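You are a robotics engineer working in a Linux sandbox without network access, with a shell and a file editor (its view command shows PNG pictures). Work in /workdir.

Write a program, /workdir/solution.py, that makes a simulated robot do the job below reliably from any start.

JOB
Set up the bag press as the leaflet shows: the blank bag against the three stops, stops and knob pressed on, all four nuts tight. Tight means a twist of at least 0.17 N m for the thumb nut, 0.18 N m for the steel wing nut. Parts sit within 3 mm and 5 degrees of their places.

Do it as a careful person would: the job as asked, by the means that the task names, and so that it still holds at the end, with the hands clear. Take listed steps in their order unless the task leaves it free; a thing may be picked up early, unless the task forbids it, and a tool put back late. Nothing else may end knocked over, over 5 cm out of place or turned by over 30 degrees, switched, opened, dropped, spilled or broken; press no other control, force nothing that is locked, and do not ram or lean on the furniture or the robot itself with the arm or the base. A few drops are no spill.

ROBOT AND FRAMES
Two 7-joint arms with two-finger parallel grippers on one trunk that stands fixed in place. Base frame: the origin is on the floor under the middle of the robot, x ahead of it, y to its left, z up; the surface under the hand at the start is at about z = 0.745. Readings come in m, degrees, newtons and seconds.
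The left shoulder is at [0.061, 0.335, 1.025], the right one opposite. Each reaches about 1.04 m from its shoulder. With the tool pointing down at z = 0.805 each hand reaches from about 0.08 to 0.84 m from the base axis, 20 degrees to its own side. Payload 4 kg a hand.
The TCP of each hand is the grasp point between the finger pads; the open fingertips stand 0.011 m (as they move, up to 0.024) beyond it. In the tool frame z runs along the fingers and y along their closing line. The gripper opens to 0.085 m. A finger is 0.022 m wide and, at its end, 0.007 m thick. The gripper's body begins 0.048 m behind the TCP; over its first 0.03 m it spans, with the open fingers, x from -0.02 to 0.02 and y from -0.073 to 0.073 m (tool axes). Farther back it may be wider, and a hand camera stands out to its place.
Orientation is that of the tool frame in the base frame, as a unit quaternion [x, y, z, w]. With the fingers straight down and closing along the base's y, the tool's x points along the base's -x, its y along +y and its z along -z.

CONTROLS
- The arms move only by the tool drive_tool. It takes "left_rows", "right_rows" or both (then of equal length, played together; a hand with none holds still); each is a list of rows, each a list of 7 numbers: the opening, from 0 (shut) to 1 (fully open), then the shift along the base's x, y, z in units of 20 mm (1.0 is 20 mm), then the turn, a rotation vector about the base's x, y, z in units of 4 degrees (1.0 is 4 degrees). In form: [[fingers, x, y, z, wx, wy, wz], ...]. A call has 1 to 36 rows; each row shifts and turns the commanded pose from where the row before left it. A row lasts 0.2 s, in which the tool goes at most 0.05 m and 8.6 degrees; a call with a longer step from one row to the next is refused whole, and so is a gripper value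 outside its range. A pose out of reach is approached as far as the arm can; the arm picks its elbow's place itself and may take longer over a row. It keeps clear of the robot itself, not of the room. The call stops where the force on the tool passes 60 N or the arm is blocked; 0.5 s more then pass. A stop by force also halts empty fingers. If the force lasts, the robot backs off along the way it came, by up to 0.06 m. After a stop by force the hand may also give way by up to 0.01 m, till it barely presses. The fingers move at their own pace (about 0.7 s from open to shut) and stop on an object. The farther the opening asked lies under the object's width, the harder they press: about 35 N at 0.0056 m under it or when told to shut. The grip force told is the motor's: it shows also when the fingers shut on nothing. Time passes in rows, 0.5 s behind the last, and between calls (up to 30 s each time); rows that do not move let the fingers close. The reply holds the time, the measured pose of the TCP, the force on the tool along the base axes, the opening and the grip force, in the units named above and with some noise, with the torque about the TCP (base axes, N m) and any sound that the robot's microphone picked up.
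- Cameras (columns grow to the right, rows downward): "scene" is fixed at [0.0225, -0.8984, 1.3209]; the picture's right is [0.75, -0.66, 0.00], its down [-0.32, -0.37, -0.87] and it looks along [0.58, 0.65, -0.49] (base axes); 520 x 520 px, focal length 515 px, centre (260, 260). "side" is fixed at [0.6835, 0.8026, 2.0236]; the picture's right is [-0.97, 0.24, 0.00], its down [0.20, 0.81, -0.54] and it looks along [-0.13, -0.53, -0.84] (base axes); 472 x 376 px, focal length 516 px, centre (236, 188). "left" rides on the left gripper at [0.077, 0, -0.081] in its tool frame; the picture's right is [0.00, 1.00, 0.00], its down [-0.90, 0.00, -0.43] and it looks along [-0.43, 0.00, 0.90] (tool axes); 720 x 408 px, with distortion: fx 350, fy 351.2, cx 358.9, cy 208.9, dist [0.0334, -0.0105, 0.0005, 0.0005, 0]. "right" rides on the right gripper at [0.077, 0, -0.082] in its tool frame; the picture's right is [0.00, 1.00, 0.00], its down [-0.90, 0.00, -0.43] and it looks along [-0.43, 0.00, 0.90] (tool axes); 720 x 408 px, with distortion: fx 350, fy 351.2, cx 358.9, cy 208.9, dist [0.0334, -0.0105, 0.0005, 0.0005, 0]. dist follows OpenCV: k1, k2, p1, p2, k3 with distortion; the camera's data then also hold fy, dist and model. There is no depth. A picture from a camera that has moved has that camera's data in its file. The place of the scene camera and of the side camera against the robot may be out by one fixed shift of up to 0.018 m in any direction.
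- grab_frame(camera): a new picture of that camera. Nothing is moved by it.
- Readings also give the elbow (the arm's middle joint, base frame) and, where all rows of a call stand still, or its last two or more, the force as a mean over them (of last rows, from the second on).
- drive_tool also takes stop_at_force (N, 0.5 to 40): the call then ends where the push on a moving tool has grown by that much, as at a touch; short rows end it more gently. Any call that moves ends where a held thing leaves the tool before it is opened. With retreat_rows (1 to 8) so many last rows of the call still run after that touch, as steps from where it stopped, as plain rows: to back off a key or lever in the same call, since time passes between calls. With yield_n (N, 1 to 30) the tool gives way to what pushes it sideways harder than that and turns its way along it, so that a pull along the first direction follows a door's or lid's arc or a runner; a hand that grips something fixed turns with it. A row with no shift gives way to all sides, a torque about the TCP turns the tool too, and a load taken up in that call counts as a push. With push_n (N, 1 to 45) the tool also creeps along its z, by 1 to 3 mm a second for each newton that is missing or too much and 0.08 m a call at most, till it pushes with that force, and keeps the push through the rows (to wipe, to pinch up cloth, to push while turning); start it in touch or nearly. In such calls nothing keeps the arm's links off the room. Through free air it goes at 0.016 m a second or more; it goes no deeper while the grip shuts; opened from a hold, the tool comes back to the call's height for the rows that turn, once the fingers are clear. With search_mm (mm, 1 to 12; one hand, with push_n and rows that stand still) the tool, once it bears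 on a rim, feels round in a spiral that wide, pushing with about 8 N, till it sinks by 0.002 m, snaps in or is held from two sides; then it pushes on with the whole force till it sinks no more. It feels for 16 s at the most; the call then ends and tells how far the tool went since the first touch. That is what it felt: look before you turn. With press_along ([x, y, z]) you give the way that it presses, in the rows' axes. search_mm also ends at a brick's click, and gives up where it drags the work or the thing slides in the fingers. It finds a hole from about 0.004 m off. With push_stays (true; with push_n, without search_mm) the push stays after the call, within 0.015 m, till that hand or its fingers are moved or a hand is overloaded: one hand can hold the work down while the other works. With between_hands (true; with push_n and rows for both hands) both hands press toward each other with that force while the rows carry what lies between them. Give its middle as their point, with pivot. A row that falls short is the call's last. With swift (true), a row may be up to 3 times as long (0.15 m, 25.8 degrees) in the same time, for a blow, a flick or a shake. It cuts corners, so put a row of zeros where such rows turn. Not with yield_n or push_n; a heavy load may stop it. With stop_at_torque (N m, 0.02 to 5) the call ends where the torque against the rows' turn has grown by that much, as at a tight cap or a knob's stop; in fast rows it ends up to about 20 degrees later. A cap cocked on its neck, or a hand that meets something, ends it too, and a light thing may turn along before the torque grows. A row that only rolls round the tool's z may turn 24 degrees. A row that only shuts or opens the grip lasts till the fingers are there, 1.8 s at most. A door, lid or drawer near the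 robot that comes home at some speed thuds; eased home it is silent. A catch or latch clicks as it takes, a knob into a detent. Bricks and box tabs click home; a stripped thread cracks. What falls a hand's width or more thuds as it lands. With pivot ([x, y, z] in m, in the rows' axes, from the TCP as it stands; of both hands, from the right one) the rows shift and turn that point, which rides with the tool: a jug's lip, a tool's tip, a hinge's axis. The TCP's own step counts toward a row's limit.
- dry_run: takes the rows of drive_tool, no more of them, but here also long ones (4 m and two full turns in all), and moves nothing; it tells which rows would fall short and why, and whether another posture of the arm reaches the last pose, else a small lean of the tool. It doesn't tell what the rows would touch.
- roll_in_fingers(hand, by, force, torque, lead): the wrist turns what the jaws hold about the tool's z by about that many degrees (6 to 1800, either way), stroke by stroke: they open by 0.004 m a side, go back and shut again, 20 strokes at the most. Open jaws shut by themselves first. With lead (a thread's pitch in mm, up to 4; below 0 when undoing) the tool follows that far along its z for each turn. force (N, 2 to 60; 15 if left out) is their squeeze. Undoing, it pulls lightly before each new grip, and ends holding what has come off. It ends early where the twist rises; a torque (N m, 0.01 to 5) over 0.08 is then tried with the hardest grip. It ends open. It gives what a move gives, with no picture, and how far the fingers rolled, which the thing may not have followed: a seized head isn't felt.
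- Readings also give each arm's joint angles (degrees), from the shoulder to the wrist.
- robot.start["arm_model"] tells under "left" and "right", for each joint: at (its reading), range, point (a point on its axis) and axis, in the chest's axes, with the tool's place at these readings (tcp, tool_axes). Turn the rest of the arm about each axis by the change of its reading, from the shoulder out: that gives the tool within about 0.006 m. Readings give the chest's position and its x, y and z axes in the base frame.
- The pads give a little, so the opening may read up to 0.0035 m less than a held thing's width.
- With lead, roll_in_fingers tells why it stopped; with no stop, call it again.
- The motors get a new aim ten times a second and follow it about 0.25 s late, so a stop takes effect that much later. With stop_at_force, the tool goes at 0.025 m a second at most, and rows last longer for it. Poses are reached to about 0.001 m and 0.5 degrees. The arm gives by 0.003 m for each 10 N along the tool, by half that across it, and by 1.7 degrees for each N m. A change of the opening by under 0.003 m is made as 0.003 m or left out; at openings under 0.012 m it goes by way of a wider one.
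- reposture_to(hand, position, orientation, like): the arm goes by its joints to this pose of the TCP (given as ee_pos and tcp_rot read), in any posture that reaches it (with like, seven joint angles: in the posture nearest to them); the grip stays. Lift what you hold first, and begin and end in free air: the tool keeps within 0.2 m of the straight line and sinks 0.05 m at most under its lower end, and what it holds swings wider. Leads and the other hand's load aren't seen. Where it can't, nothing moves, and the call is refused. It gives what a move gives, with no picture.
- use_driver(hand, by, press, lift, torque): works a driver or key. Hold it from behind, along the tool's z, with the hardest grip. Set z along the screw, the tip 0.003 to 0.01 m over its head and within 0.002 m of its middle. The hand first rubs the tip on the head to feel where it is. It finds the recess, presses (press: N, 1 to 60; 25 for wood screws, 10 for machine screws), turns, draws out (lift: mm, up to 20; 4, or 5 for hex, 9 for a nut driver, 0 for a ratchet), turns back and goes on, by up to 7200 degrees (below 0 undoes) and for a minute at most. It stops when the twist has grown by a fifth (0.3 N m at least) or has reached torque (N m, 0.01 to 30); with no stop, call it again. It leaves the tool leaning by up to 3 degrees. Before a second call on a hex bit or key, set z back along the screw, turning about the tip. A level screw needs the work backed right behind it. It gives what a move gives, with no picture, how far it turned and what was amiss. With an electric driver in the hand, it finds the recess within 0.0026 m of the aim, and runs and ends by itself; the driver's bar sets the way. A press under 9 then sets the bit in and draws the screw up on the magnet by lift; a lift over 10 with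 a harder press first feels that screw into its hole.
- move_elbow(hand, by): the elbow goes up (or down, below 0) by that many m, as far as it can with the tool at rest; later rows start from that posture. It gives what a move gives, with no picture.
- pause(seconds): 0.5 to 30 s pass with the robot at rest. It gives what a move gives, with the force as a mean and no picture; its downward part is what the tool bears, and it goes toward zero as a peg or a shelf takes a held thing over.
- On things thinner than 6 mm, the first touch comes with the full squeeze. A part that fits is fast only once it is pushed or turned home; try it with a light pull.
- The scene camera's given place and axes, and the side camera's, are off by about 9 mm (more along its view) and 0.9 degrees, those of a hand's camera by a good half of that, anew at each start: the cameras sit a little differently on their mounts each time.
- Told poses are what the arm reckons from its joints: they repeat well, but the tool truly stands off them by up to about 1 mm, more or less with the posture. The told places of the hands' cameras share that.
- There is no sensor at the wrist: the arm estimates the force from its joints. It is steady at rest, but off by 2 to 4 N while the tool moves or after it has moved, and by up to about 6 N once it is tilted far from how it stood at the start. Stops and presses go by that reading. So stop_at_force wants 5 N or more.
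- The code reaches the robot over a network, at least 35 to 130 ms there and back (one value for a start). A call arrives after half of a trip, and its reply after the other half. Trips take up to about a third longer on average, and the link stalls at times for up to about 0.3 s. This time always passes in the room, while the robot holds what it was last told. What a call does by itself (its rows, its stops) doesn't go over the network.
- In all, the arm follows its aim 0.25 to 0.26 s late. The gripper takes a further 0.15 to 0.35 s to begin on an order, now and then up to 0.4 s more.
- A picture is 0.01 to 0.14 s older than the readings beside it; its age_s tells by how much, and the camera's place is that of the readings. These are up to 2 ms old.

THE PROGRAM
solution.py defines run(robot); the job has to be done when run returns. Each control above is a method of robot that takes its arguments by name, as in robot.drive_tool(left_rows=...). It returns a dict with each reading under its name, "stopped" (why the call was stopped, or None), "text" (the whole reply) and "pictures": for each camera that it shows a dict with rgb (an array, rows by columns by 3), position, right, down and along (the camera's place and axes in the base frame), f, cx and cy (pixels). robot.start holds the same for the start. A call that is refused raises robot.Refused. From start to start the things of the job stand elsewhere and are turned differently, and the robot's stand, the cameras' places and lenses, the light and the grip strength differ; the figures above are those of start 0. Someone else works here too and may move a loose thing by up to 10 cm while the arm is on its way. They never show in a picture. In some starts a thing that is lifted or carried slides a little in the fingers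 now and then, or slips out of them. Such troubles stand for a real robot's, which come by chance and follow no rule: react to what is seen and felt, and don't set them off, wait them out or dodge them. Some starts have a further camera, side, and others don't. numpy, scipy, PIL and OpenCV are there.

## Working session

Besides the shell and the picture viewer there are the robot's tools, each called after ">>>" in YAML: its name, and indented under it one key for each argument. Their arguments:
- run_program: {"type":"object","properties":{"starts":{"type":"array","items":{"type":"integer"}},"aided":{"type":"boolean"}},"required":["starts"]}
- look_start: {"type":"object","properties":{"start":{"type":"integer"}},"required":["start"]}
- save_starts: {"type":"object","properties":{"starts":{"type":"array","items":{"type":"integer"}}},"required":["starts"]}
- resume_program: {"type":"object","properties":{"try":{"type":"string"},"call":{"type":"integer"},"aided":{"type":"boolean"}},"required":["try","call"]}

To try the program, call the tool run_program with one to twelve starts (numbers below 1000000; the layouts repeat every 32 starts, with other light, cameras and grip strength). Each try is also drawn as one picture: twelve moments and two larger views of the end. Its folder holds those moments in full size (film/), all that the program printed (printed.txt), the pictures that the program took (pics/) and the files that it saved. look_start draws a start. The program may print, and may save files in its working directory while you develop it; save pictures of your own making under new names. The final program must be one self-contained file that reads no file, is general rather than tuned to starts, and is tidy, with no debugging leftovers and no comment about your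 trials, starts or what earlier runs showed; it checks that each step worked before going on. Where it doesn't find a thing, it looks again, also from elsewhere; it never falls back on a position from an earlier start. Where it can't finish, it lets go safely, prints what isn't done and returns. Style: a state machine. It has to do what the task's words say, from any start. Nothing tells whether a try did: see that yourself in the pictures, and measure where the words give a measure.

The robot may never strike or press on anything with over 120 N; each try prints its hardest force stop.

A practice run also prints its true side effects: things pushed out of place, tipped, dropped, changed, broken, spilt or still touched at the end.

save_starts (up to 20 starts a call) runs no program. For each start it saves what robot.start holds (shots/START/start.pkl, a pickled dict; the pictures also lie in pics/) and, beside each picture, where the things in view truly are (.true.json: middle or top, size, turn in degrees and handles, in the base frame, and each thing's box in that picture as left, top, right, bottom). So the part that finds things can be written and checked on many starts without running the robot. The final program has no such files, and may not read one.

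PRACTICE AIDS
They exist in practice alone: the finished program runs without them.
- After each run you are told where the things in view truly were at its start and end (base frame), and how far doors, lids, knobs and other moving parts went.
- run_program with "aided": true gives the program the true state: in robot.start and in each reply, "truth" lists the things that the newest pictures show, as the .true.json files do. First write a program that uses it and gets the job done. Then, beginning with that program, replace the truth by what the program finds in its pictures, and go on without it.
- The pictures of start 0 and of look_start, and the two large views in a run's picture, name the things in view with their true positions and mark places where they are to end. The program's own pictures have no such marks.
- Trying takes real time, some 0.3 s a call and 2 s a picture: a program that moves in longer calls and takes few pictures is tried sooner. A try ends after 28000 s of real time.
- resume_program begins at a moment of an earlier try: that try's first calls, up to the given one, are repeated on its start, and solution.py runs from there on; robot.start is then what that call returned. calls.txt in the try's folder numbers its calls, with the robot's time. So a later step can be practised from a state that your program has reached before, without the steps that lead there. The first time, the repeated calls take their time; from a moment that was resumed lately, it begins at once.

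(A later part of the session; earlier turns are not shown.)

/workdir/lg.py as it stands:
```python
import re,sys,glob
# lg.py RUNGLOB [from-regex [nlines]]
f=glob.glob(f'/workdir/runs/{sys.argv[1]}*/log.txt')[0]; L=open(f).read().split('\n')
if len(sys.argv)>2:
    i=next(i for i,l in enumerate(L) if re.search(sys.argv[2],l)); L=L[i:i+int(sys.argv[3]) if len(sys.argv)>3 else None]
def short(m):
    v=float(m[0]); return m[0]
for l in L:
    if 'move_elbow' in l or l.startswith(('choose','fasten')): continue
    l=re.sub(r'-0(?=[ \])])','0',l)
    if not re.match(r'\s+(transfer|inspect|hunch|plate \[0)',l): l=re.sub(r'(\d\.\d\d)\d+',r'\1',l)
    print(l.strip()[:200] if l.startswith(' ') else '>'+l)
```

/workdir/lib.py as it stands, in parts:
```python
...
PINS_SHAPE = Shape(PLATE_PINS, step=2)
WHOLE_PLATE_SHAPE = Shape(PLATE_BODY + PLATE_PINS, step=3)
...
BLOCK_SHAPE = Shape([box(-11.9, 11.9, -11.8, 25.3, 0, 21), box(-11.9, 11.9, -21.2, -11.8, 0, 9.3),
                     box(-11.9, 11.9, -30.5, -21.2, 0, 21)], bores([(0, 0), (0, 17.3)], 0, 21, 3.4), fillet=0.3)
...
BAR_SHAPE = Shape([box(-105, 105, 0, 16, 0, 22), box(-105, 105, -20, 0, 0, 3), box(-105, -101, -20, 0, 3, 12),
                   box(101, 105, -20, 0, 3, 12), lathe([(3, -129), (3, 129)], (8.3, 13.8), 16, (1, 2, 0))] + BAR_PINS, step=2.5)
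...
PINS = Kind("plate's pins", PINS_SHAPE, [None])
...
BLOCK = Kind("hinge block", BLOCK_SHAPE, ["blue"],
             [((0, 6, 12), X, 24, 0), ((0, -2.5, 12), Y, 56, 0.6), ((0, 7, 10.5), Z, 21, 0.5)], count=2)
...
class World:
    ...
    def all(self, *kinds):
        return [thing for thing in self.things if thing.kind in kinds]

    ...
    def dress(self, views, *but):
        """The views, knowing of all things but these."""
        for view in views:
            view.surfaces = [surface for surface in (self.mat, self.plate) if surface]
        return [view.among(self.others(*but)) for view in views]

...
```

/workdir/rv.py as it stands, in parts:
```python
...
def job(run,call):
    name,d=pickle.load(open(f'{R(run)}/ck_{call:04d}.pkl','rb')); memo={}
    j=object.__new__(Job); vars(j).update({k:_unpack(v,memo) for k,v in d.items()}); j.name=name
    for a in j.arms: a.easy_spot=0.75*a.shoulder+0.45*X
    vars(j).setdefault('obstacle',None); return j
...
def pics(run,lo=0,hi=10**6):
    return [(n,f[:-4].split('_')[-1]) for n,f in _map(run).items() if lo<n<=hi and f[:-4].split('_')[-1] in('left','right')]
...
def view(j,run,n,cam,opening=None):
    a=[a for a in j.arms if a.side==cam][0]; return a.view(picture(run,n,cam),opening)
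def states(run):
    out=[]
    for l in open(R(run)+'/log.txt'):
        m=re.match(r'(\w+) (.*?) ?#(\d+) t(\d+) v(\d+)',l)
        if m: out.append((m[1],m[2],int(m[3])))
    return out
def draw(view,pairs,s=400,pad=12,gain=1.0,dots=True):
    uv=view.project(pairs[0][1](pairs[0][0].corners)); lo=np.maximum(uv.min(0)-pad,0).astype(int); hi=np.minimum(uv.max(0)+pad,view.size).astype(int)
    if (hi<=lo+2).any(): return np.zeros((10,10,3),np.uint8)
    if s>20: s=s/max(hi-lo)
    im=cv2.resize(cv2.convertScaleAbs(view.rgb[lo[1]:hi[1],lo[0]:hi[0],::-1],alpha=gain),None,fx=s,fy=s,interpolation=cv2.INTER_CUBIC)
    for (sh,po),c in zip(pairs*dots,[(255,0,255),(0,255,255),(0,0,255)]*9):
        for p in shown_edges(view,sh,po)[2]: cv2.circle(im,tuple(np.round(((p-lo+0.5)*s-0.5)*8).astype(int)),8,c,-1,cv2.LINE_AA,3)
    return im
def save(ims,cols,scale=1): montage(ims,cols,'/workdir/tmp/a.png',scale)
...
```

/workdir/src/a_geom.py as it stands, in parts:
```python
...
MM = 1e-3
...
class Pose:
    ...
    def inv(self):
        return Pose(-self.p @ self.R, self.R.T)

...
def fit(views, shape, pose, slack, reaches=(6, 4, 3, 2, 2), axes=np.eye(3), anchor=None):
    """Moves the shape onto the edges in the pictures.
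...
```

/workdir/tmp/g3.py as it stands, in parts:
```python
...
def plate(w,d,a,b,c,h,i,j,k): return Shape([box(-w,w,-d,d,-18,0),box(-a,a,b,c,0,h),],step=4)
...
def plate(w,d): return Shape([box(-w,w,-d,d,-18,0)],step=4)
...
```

View /workdir/tmp/a.png

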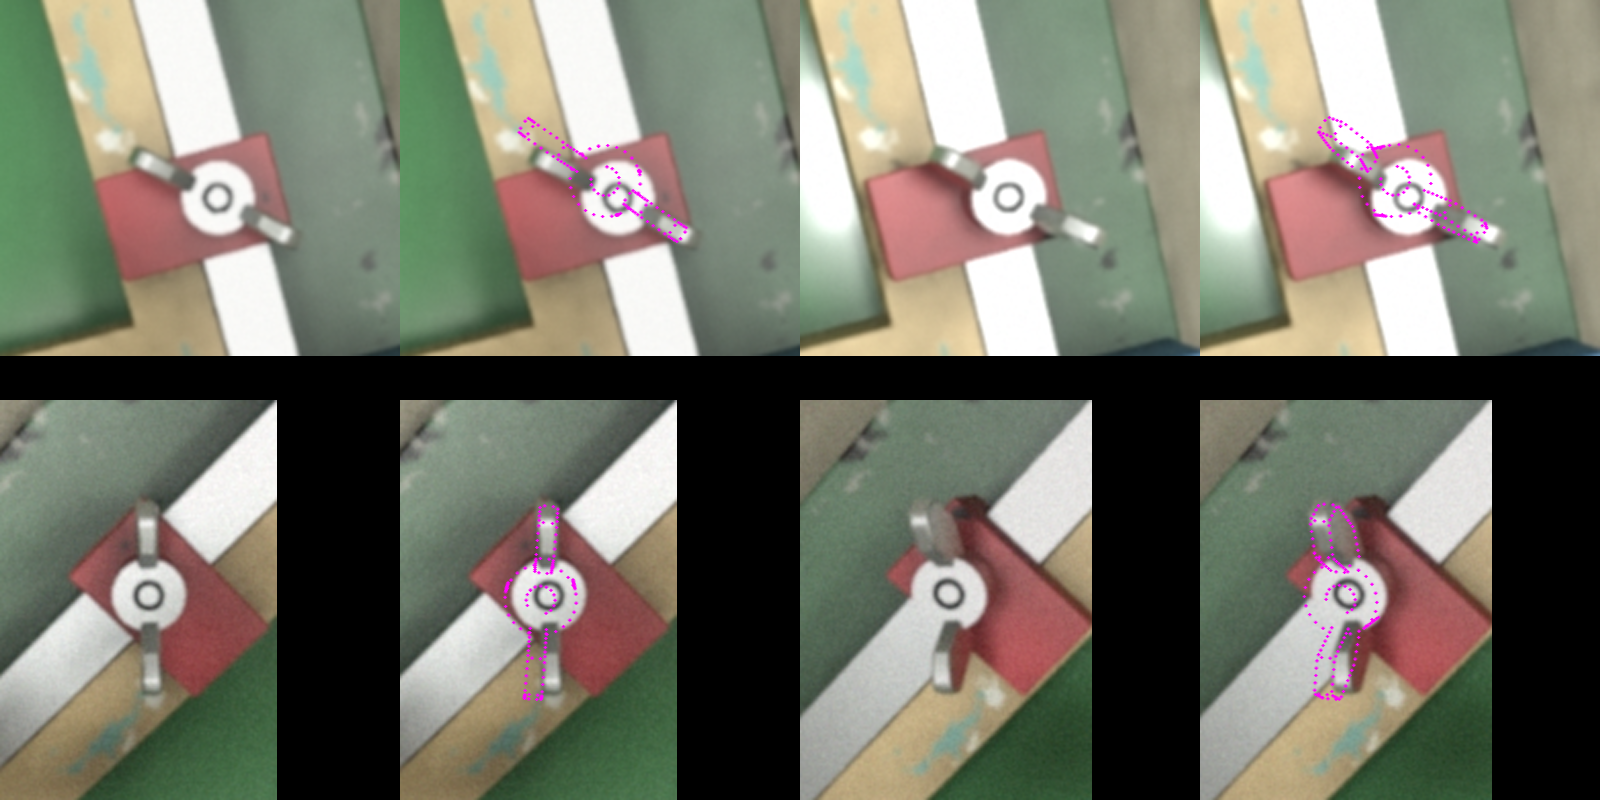

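```bash
cd /workdir && python3 lg.py 030_start142 'inspect hinge bar' 175 | grep -v -E "^stroke|^twist" | cut -c1-170
```

```text
>inspect hinge bar #150 t297 v28 right
inspect hinge bar ([0.39 0.215 -0.447] [0.739 0.382 0.754] -90.0 0.236 0.892)
>plan hinge bar #155 t307 v29 left
transfer left final 6.3 w 16.0 pick [0.741 0.387 0.786] 92.1 [-14.4 -16.3 0] put [0.75 0.074 0.805] 90.0 [-15.0 0.004 0]
>grasp hinge bar #155 t307 v29 left
pregrasp [0.69 -1.06 0.00] [0 0.00 0.04] (245.6 378.6) 0.64
gripped 0.01 0.01 [0.33 -4.0 6.1]
>carry hinge bar #161 t319 v30 left
held ([-0.28 -0.00 0] [0 0.00 -0.00]) ([0.36 0.05 -7.1] [-0.00 -0.55 0.04]) (0.16 0.43)
base [0.09 -0.06 -0.00] 0.70
pins [-0.25 -0.32 -0.00] 0.56
>seat hinge bar #163 t323 v33 left
seat [0.27 -0.55 17.1] [-0.01 -0.20 -0.33] [-0.7 1.7 -1.6] stopped in row 10 (left hand): the force on the to
seat [-0.32 1.75 0.34] [1.60 0.34 0.08] [-1.2 -0.3 -1.4] stopped in row 2 (left hand): it sank and bears ag
>check hinge bar #169 t337 v33 left
in place [-1.91 1.63 0.80] [0.44 0.31 0.35] 0.78
>track_plate screen #174 t342 v34 left
plate [-0.04 0.49 0] 0.14 (0.92)
>inspect screen #178 t345 v34 left
inspect screen ([0.725 -0.521 -0.564] [0.57 0.398 0.752] 1.301 0.031 0.878)
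>plan screen #182 t353 v35 left
transfer left final 0.237 w 20.0 pick [0.48 0.396 0.784] 91.3 [0.027 0.015 0] put [0.643 0.161 0.806] 0.483 [0 0 0]
>sight_bar screen #182 t353 v35 left
base [-0.49 0.23 -0.00] 0.51
pins [-0.40 0.30 -0.00] 0.67
>grasp screen #186 t360 v37 left
pregrasp [-0.18 0.13 -0.00] [0.00 -0.00 0.01] (147.9 208.6) 0.69
gripped 0.02 0.02 [-0.82 0.27 0.58]
>carry screen #192 t370 v38 left
held ([-0.11 0.01 0] [0 -0.00 0.00]) ([1.15 0.02 0.39] [0.00 0.47 0.02]) (0.55 0.76)
>seat screen #194 t374 v39 left
seat [-0.07 -0.18 7.6] [0 0.46 -0.15] [-0.9 1.5 -0.2] stopped in row 13 (left hand): the force on the to
seat [0.53 4.3 -1.87] [-6.5 -1.61 -0.38] [0.1 0.3 0.2] stopped in row 2 (left hand): it sank and bears ag
>check screen #200 t389 v39 left
in place [-0.14 1.47 8.2] [0.18 5.7 -0.74] 0.75
TROUBLE it does not sit at its place
>recover screen #204 t392 v40 left
>inspect screen #204 t392 v40 left
in place [-0.07 1.57 8.5] [0.11 5.6 -0.72] 0.74
inspect screen ([0.08 0.072 0.185] [0.642 0.073 0.784] -90.3 5.7 0.89)
>plan screen #208 t396 v42 left
transfer left final 0.051 w 20.0 pick [0.645 0.163 0.812] -0.248 [0.153 5.7 0] put [0.643 0.161 0.803] 0.483 [0 0 0]
>sight_bar screen #208 t396 v42 left
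base [-0.25 0.68 0] 0.65
pins [-0.33 0.68 0.00] 0.73
>grasp screen #212 t409 v44 left
pregrasp [-0.33 0.26 0] [-0.00 0.00 0.02] (152.9 203.8) 0.74
gripped 0.02 0.02 [-0.46 -0.38 -0.46]
>carry screen #218 t417 v45 left
held ([-0.05 -0.00 0.00] [-0.00 -0.00 0]) ([2.2 0.00 0.65] [0 -0.34 -0.00]) (0.46 0.68)
>seat screen #220 t418 v46 left
seat [-0.04 0.34 7.8] [-0.23 0.46 0.07] [-0.4 1 0.5] stopped in row 12 (left hand): the force on the to
seat [0.95 4.3 -1.66] [-6.4 -5.4 -0.98] [-2.2 1.3 0.9] stopped in row 2 (left hand): it sank and bears ag
>check screen #226 t432 v46 left
in place [2.4 2.5 7.0] [-0.43 5.7 -1.33] 0.57
TROUBLE it does not sit at its place
>recover screen #230 t435 v47 left
>track_plate screen #230 t435 v47 left
plate [-0.31 -0.10 0] -0.18 (0.99)
>inspect screen #234 t446 v47 left
in place [2.4 2.6 7.5] [-0.24 5.5 -1.14] 0.54
inspect screen ([-0.876 1.073 6.1] [0.643 0.074 0.803] 89.2 174.5 0.981)
>plan screen #238 t451 v49 left
transfer left STAGE 5.7 w 20.0 pick [0.631 -0.016 0.808] -0.825 [-0.428 -29.5 0] put [0.489 0.316 0.86] -90.0 [55.0 0 0]
>grasp screen #238 t451 v49 left
pregrasp [0.08 0.00 0] [0 0 0.00] (114.6 137.4) 0.81
MISS [1.17 -0.48 4.0] [0.12 -0.29 -0.09] [-2.5 1.5 6.1]
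gripped 0.02 0.02 [-3.8 -0.87 3.3]
>carry screen #244 t468 v50 left
held ([1.23 -0.02 0] [0.00 0.01 -0.00]) ([3.4 -0.03 1.02] [0.00 -2.4 -0.02]) (0.57 0.66)
>set_down screen #246 t474 v51 left
set down [-0.08 -0.02 1.09] None
>inspect screen #250 t479 v51 left
go failed False None [0.09 0.00 0.14]
reposture_to None
inspect screen ([-19.8 97.8 -82.8] [0.559 0.432 0.753] -174.7 0.308 0.932)
>inspect screen #256 t488 v52 left
inspect screen ([0.207 0.595 -0.173] [0.56 0.433 0.753] -174.7 0.132 0.978)
>plan screen #260 t497 v53 left
transfer left final 0.26 w 20.0 pick [0.649 0.441 0.784] -84.7 [-0.06 0.118 0] put [0.643 0.161 0.806] 0.297 [0 0 0]
>sight_bar screen #260 t497 v53 left
base [-0.01 0.37 -0.00] 0.55
pins [-0.14 0.55 -0.00] 0.74
>grasp screen #264 t506 v55 left
pregrasp [-0.57 0.43 0.00] [-0.00 0.00 0.11] (170.0 215.6) 0.77
gripped 0.02 0.02 [0.05 0.05 0.39]
>carry screen #270 t515 v56 left
held ([-0.21 0.01 0] [0.00 0.00 0.00]) ([1.11 0.02 0.66] [0.00 1.19 0.01]) (0.43 0.73)
>seat screen #272 t519 v57 left
seat [0.49 -0.14 7.5] [-0.22 0.40 0.21] [-0.2 2.5 -0.7] stopped in row 12 (left hand): the force on the to
seat [0.39 2.7 -2.9] [-2.7 -7.3 -0.21] [0.7 1.4 -0.8] stopped in row 2 (left hand): it sank and bears ag
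>check screen #278 t534 v57 left
in place [0.67 1.85 -1.02] [0.10 -0.08 -0.47] 0.71
>inspect jaw #282 t537 v58 left
inspect jaw ([0.158 -0.28 0.262] [0.635 -0.283 0.76] -90.1 13.5 1.263)
>plan jaw #287 t545 v59 right
transfer right STAGE 0.242 w 24.0 pick [0.632 -0.283 0.783] -0.129 [0.003 1.511 0] put [0.697 -0.172 0.783] -30.0 [0.755 1.308 0]
>grasp jaw #287 t545 v59 right
pregrasp [-0.17 -0.38 0] [0 0 0] (108.0 139.5) 0.75
gripped 0.02 0.02 [-0.15 -0.16 0.29]
>carry jaw #293 t554 v60 right
held ([0.45 -0.00 0] [0 -0.00 0]) ([0.19 -0.00 0.47] [-0.00 -0.75 -0.00]) (0.69 0.76)
>set_down jaw #295 t556 v61 right
set down [0.4 -0.59 -0.01] None
>inspect jaw #299 t560 v61 right
inspect jaw ([-1.706 0.74 0.021] [0.698 -0.173 0.76] -120.2 13.5 1.256)
>plan jaw #304 t571 v62 left
transfer left final 2.6 w 24.0 pick [0.689 -0.168 0.786] -30.2 [-9.3 -16.0 0] put [0.743 0.126 0.823] 0.297 [0.026 -5.0 0]
>grasp jaw #304 t571 v62 left
pregrasp [0.04 0.00 0] [0 0 0.08] (110.7 139.5) 0.77
gripped 0.02 0.02 [-0.29 -0.03 0.02]
>carry jaw #310 t581 v63 left
held ([1.28 -0.00 0] [0 -0.01 0]) ([0.91 -0.01 0.46] [0 -1.32 -0.00]) (0.62 0.68)
base [0.26 0.45 0] 0.70
pins [0.35 0.57 0] 0.77
>seat jaw #312 t585 v66 left
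seat [0.96 -0.07 0.51] [0.12 0.08 -0.20] [-1.3 0.6 0.6] stopped in row 15 (left hand): the force on the to
>check jaw #317 t594 v66 left
in place [-0.94 0.68 -0.04] [-0.72 0.25 -0.61] 0.69
>inspect jaw #321 t596 v67 left
inspect jaw ([-0.124 -0.361 -0.029] [0.635 -0.345 0.76] -90.1 13.5 1.306)
>plan jaw #326 t607 v68 right
transfer right STAGE 0.242 w 24.0 pick [0.632 -0.345 0.783] -0.096 [0.003 1.511 0] put [0.696 -0.174 0.783] -60.0 [1.308 0.755 0]
>grasp jaw #326 t607 v68 right
pregrasp [0.21 -0.07 0] [0 0 -0.09] (109.5 139.5) 0.76
gripped 0.02 0.02 [0.09 0.29 -0.01]
>carry jaw #332 t615 v69 right
held ([0.19 -0.00 0] [0 -0.00 -0.00]) ([-0.15 -0.01 0.72] [-0.00 -1.37 -0.00]) (0.66 0.71)
>set_down jaw #335 t619 v70 right
set down [-0.05 0.34 -0.00] None
>inspect jaw #339 t623 v70 right
inspect jaw ([-1.531 0.671 0] [0.696 -0.175 0.76] -149.6 13.5 1.251)
>plan jaw #344 t634 v71 left
transfer left final 3.3 w 24.0 pick [0.689 -0.164 0.786] -59.6 [-20.3 -11.9 0] put [0.742 0.016 0.823] 0.297 [0.052 -10.0 0]
>grasp jaw #344 t634 v71 left
pregrasp [0.36 -0.00 0] [0 0 0.13] (111.6 139.5) 0.78
gripped 0.02 0.02 [0.07 0.08 0.21]
>carry jaw #350 t642 v72 left
held ([1.31 0.00 0] [0 -0.00 0.00]) ([1.24 0.00 0.17] [-0.00 -0.53 0.00]) (0.61 0.62)
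base [-0.70 0.47 0] 0.84
pins [-0.63 0.45 0] 0.82
>seat jaw #352 t645 v75 left
seat [0.56 -0.83 0.65] [0.08 -0.09 0.13] [0.4 1.3 0.8] stopped in row 15 (left hand): the force on the to
>check jaw #357 t654 v75 left
in place [-1.97 -0.37 0.09] [0.39 -0.37 -0.15] 0.66
>inspect wing nut #361 t656 v76 left
inspect wing nut ([-1.099 1.801 1.221] [0.566 -0.268 0.754] 90.3 0 1.073)
>plan wing nut #365 t662 v77 left
transfer left final 3.8 w 15.0 pick [0.566 -0.259 0.785] -89.7 [-20.0 -0.089 0] put [0.739 0.126 0.834] 0.297 [0.104 -20.0 0]
>grasp wing nut #365 t662 v77 left
pregrasp [0.18 -0.23 0] [0 0 -0.18] (103.3 148.2) 0.68
gripped 0.01 0.01 [0.06 -0.43 -0.01]
>carry wing nut #371 t670 v78 left
held ([0.06 -0.00 0] [0 0.00 0]) ([0.84 0 -0.77] [0 1.88 0.00]) (0.51 0.55)
base [-0.68 0.06 0] 0.74
```

```bash
cd /workdir && python3 lg.py 030_start142 'carry wing nut #371' 75 | grep -v -E "^twist" | cut -c1-170; cat src/b_shapes.py
```

```text
>carry wing nut #371 t670 v78 left
held ([0.06 -0.00 0] [0 0.00 0]) ([0.84 0 -0.77] [0 1.88 0.00]) (0.51 0.55)
base [-0.68 0.06 0] 0.74
pins [-0.93 0.96 0] 0.61
>seat wing nut #373 t674 v81 left
seat [-0.24 -0.66 12.3] [0.05 -0.39 0.29] [-1.6 1.4 0.5] stopped in row 8 (left hand): the force on the too
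seat [1.15 -0.56 6.2] [0.15 -0.62 -0.26] [-0.7 0.4 0.2] stopped in row 2 (left hand): it sank and bears ag
>screw_wing_nut wing nut #379 t683 v81 left
strokes left 4 143.1 -176.9 6.3
stroke 6.3 -0.20 -161.9 [1.07 0.05 0.22] [-0.8 0.2 -0.6] [-0.01 -0.24 -0.07]
stroke 6.0 53.1 -161.9 [0.87 0.15 -0.02] [-0.2 -0.1 0.4] [-0.33 -0.09 -0.17]
stroke 5.5 53.1 -161.9 [0.97 0.25 -0.02] [-0.2 -0.4 -0.4] [-0.09 -0.21 0.02]
stroke 5.0 53.1 -161.9 [0.67 -0.44 0.37] [0.5 2.1 -0.3] [-0.3 0.16 0.02]
stroke 4.5 53.1 -161.9 [0.57 0.15 0.17] [-0.1 0.5 -0.2] [-0.35 -0.11 -0.05]
stroke 4.0 53.1 -161.9 [0.87 0.05 0.07] [-1 0.9 1.9] [-0.15 -0.25 -0.16]
stroke 3.5 53.1 -161.9 [0.87 0.15 -0.02] [1.5 0.3 0.7] [-0.17 0.03 -0.09]
stroke 3.0 53.1 -161.9 [0.57 -0.24 0.47] [-1 1.2 1.1] [-0.37 -0.04 -0.08]
stroke 2.5 53.1 -161.9 [0.77 0.05 0.07] [-1.3 0 -0.9] [-0.14 -0.33 -0.02]
stroke 1.96 53.1 -161.9 [0.87 0.05 0.07] [0.7 1.5 -2.7] [-0.28 -0.12 -0.06]
stroke 1.46 53.1 -161.9 [0.87 0.05 0.07] [0.4 1.5 0.5] [-0.12 0.02 -0.15]
stroke 0.96 53.1 -161.9 [0.97 -0.24 -0.42] [-1.7 1.9 -2.3] [-0.26 -0.38 -0.2]
stroke 0.46 53.1 -50.0 [0 0 0] [-1 2.4 -0.5] [-0.3 -0.09 0.04] stopped in row 14 (left hand): the torque grew by the amount
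on -0.23 0.02
on 0.04 0.02
on -0.19 0.02
on -0.03 0.02
on 0.46 0.02
>check wing nut #450 t847 v81 left
in place [0.44 0.08 -0.40] [-1.21 0.28 144.7] 0.63
>inspect wing nut #454 t849 v82 left
inspect wing nut ([-0.258 0.345 1.057] [0.566 -0.343 0.754] 89.9 0 1.103)
>plan wing nut #459 t860 v83 right
transfer right final 2.6 w 15.0 pick [0.566 -0.337 0.783] -90.1 [-15.0 0.02 0] put [0.742 0.016 0.832] 0.297 [0.078 -15.0 0]
>grasp wing nut #459 t860 v83 right
pregrasp [-0.24 0.07 0] [0 0 -0.30] (116.9 170.9) 0.67
gripped 0.01 0.01 [-0.40 -0.07 -0.47]
>carry wing nut #465 t867 v84 right
held ([-0.33 -0.01 0] [0 0.00 0]) ([-0.04 0.00 -0.32] [-0.00 0.87 -0.00]) (0.52 0.53)
base [0.78 -1.83 0.00] 0.33
pins [-1.05 -3.2 0.00] 0.58
>seat wing nut #467 t871 v87 right
seat [0.18 0.56 12.5] [-0.14 0.05 0.01] [1.7 1 3.5] stopped in row 8 (right hand): the force on the to
seat [2.6 -0.03 5.8] [-0.04 -0.17 0.14] [0.7 2.3 4.4] stopped in row 2 (right hand): it sank and bears a
>screw_wing_nut wing nut #473 t884 v87 right
strokes right 12 186.8 -133.2 5.8
stroke 5.8 180.3 -118.2 [0.69 -0.76 -0.02] [2.5 -0.5 4.1] [-0.29 0.25 -0.03]
stroke 5.1 96.8 -118.2 [0.29 -0.56 0.70] [3.4 1.5 3.5] [-0.46 0.38 -0.15]
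stroke 4.6 96.8 -118.2 [0.29 -0.56 -0.39] [2.9 -0.3 2.7] [-0.08 0.07 0.1]
stroke 4.1 96.8 -118.2 [0.39 -1.06 0.60] [2.8 -0.6 2.7] [-0.11 0.24 0.03]
stroke 3.6 96.8 -118.2 [0.19 -0.36 0.80] [2.3 0.3 4.0] [-0.11 0.19 0.07]
stroke 3.1 96.8 -118.2 [0.09 -0.66 -0.19] [2.9 0 3.3] [-0.13 0.15 -0.01]
stroke 2.6 96.8 -118.2 [0.19 -0.46 -0.19] [2.4 -0.1 2.4] [0.03 0.05 -0.01]


# ---------------------------------------------------------------- the things, measured in mm

def pin(x, y, radius, top, foot=0.0, taper=1.2):
    return lathe([(radius, foot), (radius, top - 2.8), (radius - taper, top)], (x, y), 16)


def trough(length, width, height, inner_length, inner_width, y=0.0):
    a, b, c, d = length / 2, width / 2, inner_length / 2, inner_width / 2
    return [box(-a, a, y - b, y - d, 0, height), box(-a, a, y + d, y + b, 0, height),
            box(-a, -c, y - d, y + d, 0, height), box(c, a, y - d, y + d, 0, height)]


def bores(places, bottom, top, radius):
    return [disc((x, y, z), normal, radius) for x, y in places for z, normal in ((top, Z), (bottom, -Z))]


# The plate's frame lies in the middle of its top: x to the robot's right, y away from the robot.
STOP_PINS = [(-135, 1.3), (-122, -68.2), (122, -68.2)]
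REST_PLACES = [(-83, -103.7), (83, -103.7)]
HINGE_STUDS = [(-118, 121.8), (118, 121.8)]
SLOT_Y = -138
PLATE_PINS = ([pin(x, y, 3, 9.2) for x, y in STOP_PINS]
              + [pin(x + dx, y, 2.55, 14.4) for x, y in REST_PLACES for dx in (-8, 8)]
              + [pin(x, y, 2.8, 40.2, taper=0.8) for x, y in HINGE_STUDS] + [pin(x, y + 17, 3, 27.8) for x, y in HINGE_STUDS])
PLATE_BODY = [box(-146, 146, -150.4, 150.4, -18, 0)] + trough(126, 22, 18, 114, 8.6, SLOT_Y)
PLATE_SHAPE = Shape(PLATE_BODY, step=3)
PINS_SHAPE = Shape(PLATE_PINS, step=2)
WHOLE_PLATE_SHAPE = Shape(PLATE_BODY + PLATE_PINS, step=3)

WING = [(6, 3.9), (14.5, 8.6), (19.7, 18), (17, 23), (10, 21), (5.7, 12)]
BAR_STUDS = [(-55, 8), (55, 8)]
BAR_PINS = [pin(x, y, 2.8, 44, 22, 0.8) for x, y in BAR_STUDS]
SCREEN_PINS = [pin(0, -85, 3, 29, 20)]

STOP_SHAPE = Shape([lathe([(9, 0), (9, 18)])], [disc((0, 0, 0), -Z, 3)], fillet=1.45)
REST_SHAPE = Shape([box(-16, 16, -8, 8, 0, 22), box(-16, 16, 8, 25, 0, 3)], bores([(-8, 0), (8, 0)], 0, 22, 2.9), fillet=0.2)
BLOCK_SHAPE = Shape([box(-11.9, 11.9, -11.8, 25.3, 0, 21), box(-11.9, 11.9, -21.2, -11.8, 0, 9.3),
                     box(-11.9, 11.9, -30.5, -21.2, 0, 21)], bores([(0, 0), (0, 17.3)], 0, 21, 3.4), fillet=0.3)
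KEEPER_SHAPE = Shape([box(-11.8, 11.8, -30.6, 25.1, 0, 9)], bores([(0, 0), (0, 17.3)], 0, 9, 3.5), fillet=0.4)
THUMB_NUT_SHAPE = Shape([lathe([(11.8, 5.2), (11.8, 16)]), lathe([(6, 0), (6, 5.2)])], bores([(0, 0)], 0, 16, 3.1))
JAW_SHAPE = Shape([box(-12, 12, -26, 14, 0, 8.3), box(-12, 12, 8.6, 14, -8.3, 0)], bores([(0, 0)], 0, 8.3, 3.3))
WING_NUT_SHAPE = Shape([lathe([(7.5, 0), (7.5, 12)]), slab(WING, -1.7, 1.7), slab([(-x, z) for x, z in WING], -1.7, 1.7)],
                       bores([(0, 0)], 0, 12, 3))
KNOB_SHAPE = Shape([lathe([(10, 12), (12, 14), (12, 23.7), (11.3, 25.3), (9.7, 26)]), lathe([(7, 0), (7, 12)])],
                   [disc((0, 0, 0), -Z, 3)])
BAR_SHAPE = Shape([box(-105, 105, 0, 16, 0, 22), box(-105, 105, -20, 0, 0, 3), box(-105, -101, -20, 0, 3, 12),
                   box(101, 105, -20, 0, 3, 12), lathe([(3, -129), (3, 129)], (8.3, 13.8), 16, (1, 2, 0))] + BAR_PINS, step=2.5)
SCREEN_SHAPE = Shape(trough(200, 190, 20, 160, 150) + [box(-80, 80, -75, 75, 0, 0.5)] + SCREEN_PINS, step=3)
SQUEEGEE_SHAPE = Shape([box(-55, 55, -8.6, 8.6, 26, 65.6), box(-56, 56, -3, 3, 0, 26)], step=2.5)
BAG_SHAPE = Shape([box(-145, 110, -57.5, 57.5, 0, 1), box(123, 145, -57.5, 57.5, 0, 1),
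                   box(110, 123, -57.5, -27, 0, 1), box(110, 123, 27, 57.5, 0, 1)], step=3)
HOLDER_SHAPE = Shape(trough(128, 22, 17, 116, 8.4), step=2.5)
BAG_STAND_SHAPE = Shape([box(-70, 70, -10.6, 10.6, 0, 21)], step=2.5)
MAT_SHAPE = Shape([box(-468.5, 468.5, -282.5, 282.5, -9, 0)], step=8)
LEAFLET_SHAPE = Shape([np.array([(x, y + dy, z) for x in (-210, 210) for y, z in ((0, 3), (148, 259)) for dy in (0, 1)])], step=6)
EASEL_SHAPE = Shape([np.array([(x, y, z) for x in (-210, 210) for y, z in ((-2, 0), (148, 260), (200, 260), (200, 0))])], step=6)

# The hand, in the tool's frame.
DOWN = np.diag([1.0, -1.0, -1.0])
FULL_OPENING = 0.085
CAMERA_PLACE = np.array([0.077, 0, -0.081])
SHOULDER = np.array([0.061, 0.335, 1.025])
UPPER_ARM, FOREARM, WRIST_BEHIND = 0.42, 0.3143, 0.3095
PALM = [(-19, 19, -42, 42, -100, -47), (-38, 38, -38, 38, -330, -98), (35, 101, -15, 15, -122, -80),
        (-55, -30, -15, 15, -122, -80), (35, 83, -50, 50, -165, -139), (-55, 55, -55, 55, -365, -255)]


def fingertip(opening):
    """How far the fingertips stand beyond the TCP."""
    return (np.sqrt(57.2 ** 2 - (opening / MM / 2 - 6.5) ** 2) - 33.0) * MM


def hand_boxes(opening, least=None):
    """Boxes (x0, x1, y0, y1, z0, z1) round the hand as it shuts from this opening to the least: fingers first."""
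    least = opening if least is None else least
    f, g, tip = least / MM / 2, opening / MM / 2, fingertip(least) / MM
    half = [(-7.5, 7.5, f, g + 6.5, tip - 38, tip), (-11, 11, f, g + 6.5, tip - 38, tip - 2),
            (-10, 10, g + 6.5, g + 13.5, tip - 38, tip - 6.5), (-19, 19, f - 2, g + 34, -100, tip - 36),
            (-14, 14, 0, max(68, g + 34), -100, tip - 62)]
    mirrored = [[b, (b[0], b[1], -b[3], -b[2], b[4], b[5])] for b in half]
    return np.array([b for pair in mirrored for b in pair] + PALM) * MM


def box_corners(boxes):
    return boxes[:, list(itertools.product((0, 1), (2, 3), (4, 5)))].reshape(-1, 3)


def box_gaps(points, boxes):
    """How far each point lies outside the nearest box."""
    points = points[..., None, :]
    outside = np.maximum(np.maximum(boxes[:, 0::2] - points, points - boxes[:, 1::2]), 0)
    return np.sqrt((outside * outside).sum(-1).min(-1))


@functools.cache
def pad_shape(opening_mm):
    """Both finger pads: a carrier with a layer of rubber on it."""
    g, tip = opening_mm / 2, fingertip(opening_mm * MM) / MM
    edge = [(6.35 + 4.65 * np.cos(a), tip - 4.65 + 4.65 * np.sin(a)) for a in np.linspace(0, np.pi / 2, 5)] + [(11, tip - 37.1)]
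    edge += [(-x, z) for x, z in edge]
    return Shape([slab(edge, side * (g + inner), side * (g + outer))
                  for side in (1, -1) for inner, outer in ((0.1, 1.45), (1.65, 6.65))])


@functools.cache
def finger_shape(opening_mm):
    """All of the fingers that the hand's own camera can see."""
    boxes = hand_boxes(opening_mm * MM)[4:8] / MM
    return Shape([p / MM for p in pad_shape(opening_mm).pieces] + [box(*b) for b in boxes], step=20)
```

```bash
cd /workdir && for r in runs/029_* runs/030_*; do echo "== $r"; awk '/^(seat|check|carry|sight_bar) (screen|hinge bar)/{p=1; printf "%s %s: ", $1,$2; next} /^[a-z]/{p=0} p&&/seat|in place|pins|held/{print}' $r/log.txt | sed -E 's/([0-9]\.[0-9])[0-9]+/\1/g; s/stopped in row [0-9]+ \((left|right) hand\)//; s/  +/ /g' | cut -c1-130 | grep -v -E "^carry hinge|^ pins"; done
```

```text
== runs/029_start128
seat hinge: seat [-0.4 0.5 10.7] [0.3 0.1 -0.0] [0.4 -0.7 0.2] : the force on the to
 seat [1.8 -2.1 4.9] [-0.5 -0.1 -1.1] [-0.4 1.1 -1.9] : it sank and bears ag
 seat [-2.2 -4.0 -1.2] [-1 -0.3 0.1] [1.4 0.8 -0.7] : it sank and bears ag
check hinge: in place [-2.5 -0.8 -0.0] [-0.4 0.1 0.2] 0.8
carry screen: held ([-0.4 -0.0 -0] [-0 0.0 -0.0]) ([2.0 -0.0 0.0] [-0.0 0.7 -0.0]) (0.5 0.7)
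carry screen: held ([0.1 -0.0 -0] [-0.0 0.0 -0.0]) ([0.2 -0.0 0.5] [-0.0 1.1 -0.0]) (0.5 0.8)
carry screen: held ([0.4 -0.0 0] [0 0.0 -0.0]) ([1.6 -0.0 1.0] [-0 2.2 -0.0]) (0.3 0.6)
seat screen: seat [-0.5 0.7 11.7] [-0.3 0.3 0.4] [0.3 -1.5 2.0] : the force on the to
 seat [2.1 -0.5 -3.2] [-0.4 -3.2 -0.3] [-0.1 0.2 0.5] : it sank and bears ag
check screen: in place [1.1 -0.3 -1.0] [-0.3 -0.0 -0.1] 0.7
== runs/029_start129
seat hinge: seat [1.0 -0.7 18.4] [-0.5 0.1 -0.0] [-0.4 -0.1 0] : the force on the too
 seat [-2.5 -0.9 12.7] [-0.3 0.0 0.2] [0.1 -1.3 -1.9] : it sank and bears ag
 seat [-4.7 3.0 6.8] [-0.1 0.0 -0.9] [-0.9 -1.1 -1] : it sank and bears ag
 seat [-3.6 2.3 1.1] [0.5 0.0 0.0] [-1.3 0 -0.2] : it sank and bears ag
check hinge: in place [-1.0 1.0 0.0] [-0.0 0.2 0.0] 0.8
carry screen: held ([0.7 -0.0 0.0] [-0.0 0.0 -0.0]) ([-1.2 -0.0 0.9] [-0.0 0.2 -0.0]) (0.5 0.8)
seat screen: seat [0.7 -0.5 7.9] [-0.1 -0.5 0.0] [-1.1 -1.5 1.9] : the force on the to
 seat [1.1 -0.1 -2.5] [0.6 4.1 0.8] [0.2 -0.5 0.6] : it sank and bears ag
check screen: in place [2.1 0.2 -0.3] [-0.0 0.2 0.6] 0.7
== runs/029_start132
seat hinge: seat [-0.1 0.0 -0.5] [0.1 -0.0 0.1] [2.5 0 -2.7] : the force on the to
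check hinge: in place [-3.5 -0.6 -0.1] [-0.0 -0.0 0.0] 0.8
carry screen: held ([1.0 -0.0 0] [0.0 -0.0 -0.0]) ([0.9 -0.0 0.2] [0.0 -0.6 -0.0]) (0.7 0.8)
== runs/029_start133
seat hinge: seat [0.9 -0.2 10.7] [-0.1 0.0 -0.0] [-0.7 1.5 -0.2] : the force on the to
 seat [-3.3 -1.2 -1.0] [1.6 0.0 -0.0] [-2.4 3.1 -0.1] : it sank and bears ag
check hinge: in place [-1.9 -2.0 -0.9] [0.1 0.9 -0.1] 0.8
carry screen: held ([-0.6 0.0 0] [0 0.0 0.0]) ([-0.6 0.0 4.2] [0.0 0.4 -0.0]) (0.3 0.7)
carry screen: held ([-1.1 0.0 -0] [0.0 0.0 0.0]) ([-1.2 0.0 -0.1] [0 0.5 0.0]) (0.6 0.7)
seat screen: seat [0.1 -0.6 8.3] [-0.3 -0.8 0.3] [-2.0 1 -0.6] : the force on the to
 seat [-0.5 3.2 2.9] [-0.3 1.9 0.4] [-1.7 1.4 0.4] : it sank and bears ag
 seat [2.6 -0.5 -2.8] [-0.5 4.4 -0.6] [-1.6 3.7 0.9] : it sank and bears ag
check screen: in place [1.2 1.3 -1.4] [-0.0 0.3 -0.5] 0.7
== runs/029_start149
seat hinge: seat [-0.3 0.4 9.4] [0.2 -0.0 0.1] [-0.1 -0.3 -1.2] : the force on the to
 seat [-3.3 0.3 -1.9] [-0.4 -0.0 -0.3] [0.6 0.8 0] : it sank and bears ag
check hinge: in place [-0.5 2.5 -1.7] [0.2 0.6 0.1] 0.8
carry screen: held ([0.7 -0.0 -0] [0 0.0 -0.0]) ([0.4 -0.0 1.6] [-0.0 -1.9 -0.0]) (0.4 0.6)
carry screen: held ([-0.0 -0.0 -0] [0 0.0 -0.0]) ([0.1 -0.0 -0.2] [-0.0 1.0 -0.0]) (0.4 0.6)
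carry screen: held ([-0.2 -0.0 -0] [0 0.0 -0.0]) ([-0.0 -0.0 0.0] [-0.0 0.9 -0.0]) (0.5 0.6)
carry screen: held ([0.3 -0.0 -0] [0 0.0 -0.0]) ([0.4 -0.0 -0.8] [-0 0.7 -0.0]) (0.5 0.5)
carry screen: held ([0.2 -0.0 -0] [-0 -0.0 -0.0]) ([0.4 -0.0 -0.0] [-0.0 1.4 -0.0]) (0.4 0.6)
== runs/029_start151
== runs/030_start128
seat hinge: seat [0.1 0.0 15.0] [0.2 0.0 -0.0] [0 0.9 -2.2] : the force on the to
 seat [-6.9 1.3 11.2] [-0.0 -1.3 1.0] [2.6 -0.6 -2.1] : it sank and bears ag
 seat [-5.6 -0.3 5.3] [-0.5 -0.6 1.4] [1.3 0.1 -2.3] : it sank and bears ag
 seat [-1.8 -1.1 -1.3] [-2.5 -0.2 0.0] [1.4 1.3 -0.8] : it sank and bears ag
check hinge: in place [-2.5 -0.5 -0.5] [-0.3 0.0 -0.0] 0.8
sight_bar screen: pins [0.5 -0.4 -0] 0.6
carry screen: held ([0.0 -0.0 -0] [-0 0.0 -0.0]) ([1.7 -0.0 0.0] [-0.0 0.2 -0.0]) (0.6 0.8)
seat screen: seat [0.0 -1.0 15.7] [0.0 0.3 -0.3] [2.2 -0.4 -1.9] : the force on the too
 seat [0.4 0.1 7.3] [0.2 1.1 0.2] [1.3 0.2 -0.2] : it sank and bears ag
 seat [3.2 0.8 -2.5] [0.4 -0.0 0.0] [-0.9 1.1 2.7] : it sank and bears ag
check screen: in place [2.0 0.3 -1.0] [-0.0 -0.3 0.1] 0.7
== runs/030_start129
seat hinge: seat [-0.2 -0.3 11.1] [-0.0 -0.0 0.0] [-0.7 0 -2.3] : the force on the to
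 seat [-2.4 -0.9 -0.1] [-0.1 0.0 0.1] [-0.4 -0.5 -0.7] : it sank and bears ag
check hinge: in place [-0.4 -1.0 0.3] [0.0 0.1 -0.3] 0.8
sight_bar screen: pins [-0.3 0.6 -0.0] 0.7
carry screen: held ([-0.9 0.0 -0] [-0.0 -0.0 0.0]) ([-2.0 0.0 0.8] [0.0 -0.1 0.0]) (0.4 0.7)
seat screen: seat [0.5 -0.3 5.1] [-1.0 0.4 0.0] [0.2 -0.4 0.6] : the force on the to
 seat [0.9 -2.8 -0.6] [0.7 -1.8 -0.0] [0.1 -0.1 -0.4] : it sank and bears ag
check screen: in place [0.5 -0.9 -0.2] [-0.1 0.6 -0.4] 0.7
== runs/030_start130
seat hinge: seat [0.3 0.6 10.9] [-0.2 -0.0 -0.1] [-0.3 -0.8 -1.2] : the force on the t
 seat [-1.1 -1.1 4.7] [0.0 -0.0 -0.1] [0.5 0.1 -0.5] : it sank and bears a
 seat [-2.0 -2.5 0.0] [1.6 -0.1 0.0] [2.4 1.9 -0.5] : it sank and bears a
check hinge: in place [-2.1 -2.6 -1.3] [-0.3 0.7 -0.0] 0.8
sight_bar screen: pins [0.0 -1.0 -0] 0.6
carry screen: held ([0.1 -0.0 -0] [-0 -0.0 0.0]) ([1.8 -0.0 0.7] [0.0 1.2 0.0]) (0.5 0.7)
seat screen: seat [-0.3 -0.2 11.6] [0.2 0.5 -0.1] [0.3 -1.3 0.7] : the force on the t
 seat [1.4 1.3 -3.2] [0.8 0.4 0.2] [1.2 -0.5 1.7] : it sank and bears a
check screen: in place [-0.0 -0.2 -1.8] [0.1 0.0 0.0] 0.7
== runs/030_start132
== runs/030_start133
seat hinge: seat [0.5 -0.0 8.1] [-0.1 -0.0 0.0] [-1.5 2.2 -0.9] : the force on the to
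 seat [-2.7 -1.0 -3.2] [0.9 0.0 0.1] [-1.2 1.3 -1.1] : it sank and bears ag
check hinge: in place [-0.8 -1.2 -1.1] [0.3 1.2 0.1] 0.8
sight_bar screen: pins [-0.6 -0.3 -0.0] 0.5
carry screen: held ([-0.9 0.0 -0] [-0 0.0 0.0]) ([-0.9 -0.0 7.5] [0.0 0.1 0.0]) (0.5 0.7)
seat screen: seat [0.1 0.5 7.2] [-0.2 0.4 0.1] [-3.1 1.6 0.1] : the force on the to
 seat [1.0 3.1 -2.8] [-1.3 -3.9 -0.9] [-0.7 2.3 -0.8] : it sank and bears ag
check screen: in place [0.7 2.6 -1.4] [0.2 -0.0 -0.9] 0.7
== runs/030_start142
seat hinge: seat [0.2 -0.5 17.1] [-0.0 -0.2 -0.3] [-0.7 1.7 -1.6] : the force on the to
 seat [-0.3 1.7 0.3] [1.6 0.3 0.0] [-1.2 -0.3 -1.4] : it sank and bears ag
check hinge: in place [-1.9 1.6 0.8] [0.4 0.3 0.3] 0.7
sight_bar screen: pins [-0.4 0.3 -0.0] 0.6
carry screen: held ([-0.1 0.0 -0] [0 -0.0 0.0]) ([1.1 0.0 0.3] [0.0 0.4 0.0]) (0.5 0.7)
seat screen: seat [-0.0 -0.1 7.6] [-0 0.4 -0.1] [-0.9 1.5 -0.2] : the force on the to
 seat [0.5 4.3 -1.8] [-6.5 -1.6 -0.3] [0.1 0.3 0.2] : it sank and bears ag
check screen: in place [-0.1 1.4 8.2] [0.1 5.7 -0.7] 0.7
sight_bar screen: pins [-0.3 0.6 0.0] 0.7
carry screen: held ([-0.0 -0.0 0.0] [-0.0 -0.0 0]) ([2.2 0.0 0.6] [0 -0.3 -0.0]) (0.4 0.6)
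seat screen: seat [-0.0 0.3 7.8] [-0.2 0.4 0.0] [-0.4 1 0.5] : the force on the to
 seat [0.9 4.3 -1.6] [-6.4 -5.4 -0.9] [-2.2 1.3 0.9] : it sank and bears ag
check screen: in place [2.4 2.5 7.0] [-0.4 5.7 -1.3] 0.5
carry screen: held ([1.2 -0.0 -0] [0.0 0.0 -0.0]) ([3.4 -0.0 1.0] [0.0 -2.4 -0.0]) (0.5 0.6)
sight_bar screen: pins [-0.1 0.5 -0.0] 0.7
carry screen: held ([-0.2 0.0 -0] [0.0 0.0 0.0]) ([1.1 0.0 0.6] [0.0 1.1 0.0]) (0.4 0.7)
seat screen: seat [0.4 -0.1 7.5] [-0.2 0.4 0.2] [-0.2 2.5 -0.7] : the force on the to
 seat [0.3 2.7 -2.9] [-2.7 -7.3 -0.2] [0.7 1.4 -0.8] : it sank and bears ag
check screen: in place [0.6 1.8 -1.0] [0.1 -0.0 -0.4] 0.7
== runs/030_start149
seat hinge: seat [-0.3 -0.4 10.0] [0.2 -0.0 -0.0] [1.5 0.2 -2.8] : the force on the to
 seat [-3.0 -0.2 -0.7] [-0.2 0.0 -0.0] [0.3 -0.3 -3.1] : it sank and bears ag
check hinge: in place [-1.3 3.0 -0.6] [-0.0 0.4 -0.1] 0.8
sight_bar screen: pins [-0.8 -1.7 -0.0] 0.7
carry screen: held ([0.5 0.0 0.0] [-0.0 -0.0 0.0]) ([0.5 0.0 1.1] [-0 0.1 0.0]) (0.6 0.7)
seat screen: seat [0.4 -0.2 3.6] [-0.2 -0.4 0.2] [0.2 -0.3 -0.4] : the force on the to
 seat [0.2 -2.4 -1.7] [-0.2 1.3 0.2] [1.5 0.2 0.8] : it sank and bears ag
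check screen: in place [-0.4 -2.7 -1.0] [-0.1 -0.0 0.3] 0.7
== runs/030_start151
seat hinge: seat [0.5 0.5 16.2] [0.2 -0.0 0.0] [-2.0 -0.5 -3.8] : the force on the to
 seat [-2.2 -0.8 -0.5] [0.7 0.0 0.0] [-1.6 -0.4 -1.9] : it sank and bears a
check hinge: in place [-1.8 -2.1 0.1] [0.4 0.5 0.0] 0.6
sight_bar screen: pins [-0.2 -1.3 -0.0] 0.6
carry screen: held ([-0.6 0.0 0] [0 -0.0 0.0]) ([-0.7 0.0 0.0] [0.0 -0.4 0.0]) (0.7 0.8)
seat screen: seat [0.1 0.3 4.5] [-0.1 -0.1 0.0] [-2.0 -1.3 -0.4] : the force on the t
 seat [-0.5 3.4 -1.8] [0.3 0.9 -0.0] [-1.9 -1.4 -0.2] : it sank and bears a
check screen: in place [0.7 1.2 -0.8] [-0.2 1.0 0.0] 0.6
```

```bash
cd /workdir && ls runs/030_start129 | grep -v -E "^(ck_|v[0-9])"; ls runs/030_start129/film | head -20; cat runs/030_start129/printed.txt | tail; cat > tmp/r4.py <<'E'
from rv import *
ims=[]
for run in sorted(glob.glob('/workdir/runs/030_*')):
    S=states(run)
    for i,(st,kind,n) in enumerate(S):
        if st=='check' and kind=='hinge bar':
            j=job(run,n); V=[view(j,run,*p,0.085) for p in pics(run,n,S[i+1][2])]
            w=j.world; out=[]
            P=w.plate.pose
            bar=fit(w.dress(V,j.thing),BAR_SHAPE,j.goal,(2,2,2,1.5,1.5,5),(8,6,4,3,2,2))
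            j.thing.pose=bar
            pl=fit(w.dress(V,*w.all(PINS)),WHOLE_PLATE_SHAPE,P,(2,2,.05,.01,.01,.3),(4,3,2))
            pins=fit(w.dress(V,*w.all(PINS)),PINS_SHAPE,pl,(2,2,.05,.01,.01,.3),(3,2,2))
            bl=[fit(w.dress(V,b,*w.all(PINS)),BLOCK_SHAPE,b.pose,(2,2,.3,.3,.3,2),(5,4,3,2)) for b in w.all(BLOCK)]
            print(run[-12:],'plate',(P.inv@pl).p/MM,'pins',(P.inv@pins).p/MM,'bar',(P.inv@bar).p/MM,'blocks',[(P.inv@b).p/MM for b in bl])
            if len(ims)<4: ims+=[draw(V[0],[(BAR_SHAPE,bar)]+[(BLOCK_SHAPE,b) for b in bl],s=1300,pad=25)]
save(ims[:3],1)
E
./py tmp/r4.py
```

```text
calls.txt
film
film.png
log.txt
pics
printed.txt
solution.py
00_0s.png
01_29s.png
02_68s.png
03_127s.png
04_169s.png
05_217s.png
06_307s.png
07_381s.png
08_479s.png
09_594s.png
10_823s.png
11_953s.png
rest: it is not where it was seen
The bag press is set up.
left 0 t 953 real 1223 calls 476
030_start128 plate [ 0.02  0.25 -0.  ] pins [ 0.48 -0.2  -0.01] bar [ 0.69 94.2  -0.56] blocks [array([-118.16,  120.6 ,   -0.14]), array([118.  , 121.12,  -0.04])]
030_start129 plate [-0.72  1.44  0.01] pins [-0.6   1.78  0.01] bar [ 1.   96.22  0.3 ] blocks [array([-117.8 ,  123.42,    0.06]), array([118.05, 121.81,  -0.05])]
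030_start130 plate [ 0.02  0.16 -0.01] pins [-0.1  -0.   -0.01] bar [ 2.72 94.33 -1.39] blocks [array([-117.06,  121.44,   -0.06]), array([118.66, 120.87,  -0.14])]
030_start133 plate [-0.28  0.58 -0.02] pins [ 0.36  0.75 -0.02] bar [ 1.06 95.43 -1.17] blocks [array([-117.27,  122.13,   -0.07]), array([118.91, 122.33,  -0.07])]
030_start142 plate [ 0.14 -0.25 -0.01] pins [ 0.21 -0.34 -0.01] bar [-1.82 94.67  0.79] blocks [array([-118.16,  120.8 ,    0.13]), array([117.52, 121.2 ,  -0.03])]
030_start149 plate [-2.04  0.49 -0.01] pins [-1.69  0.51 -0.01] bar [-3.02 95.19 -0.68] blocks [array([-120.25,  121.68,   -0.1 ]), array([118.13, 121.41,  -0.02])]
030_start151 plate [-0.54 -0.03  0.  ] pins [-0.18 -0.32 -0.01] bar [ 1.96 94.62  0.11] blocks [array([-118.45,  120.64,    0.02]), array([117.78, 121.4 ,  -0.07])]
```

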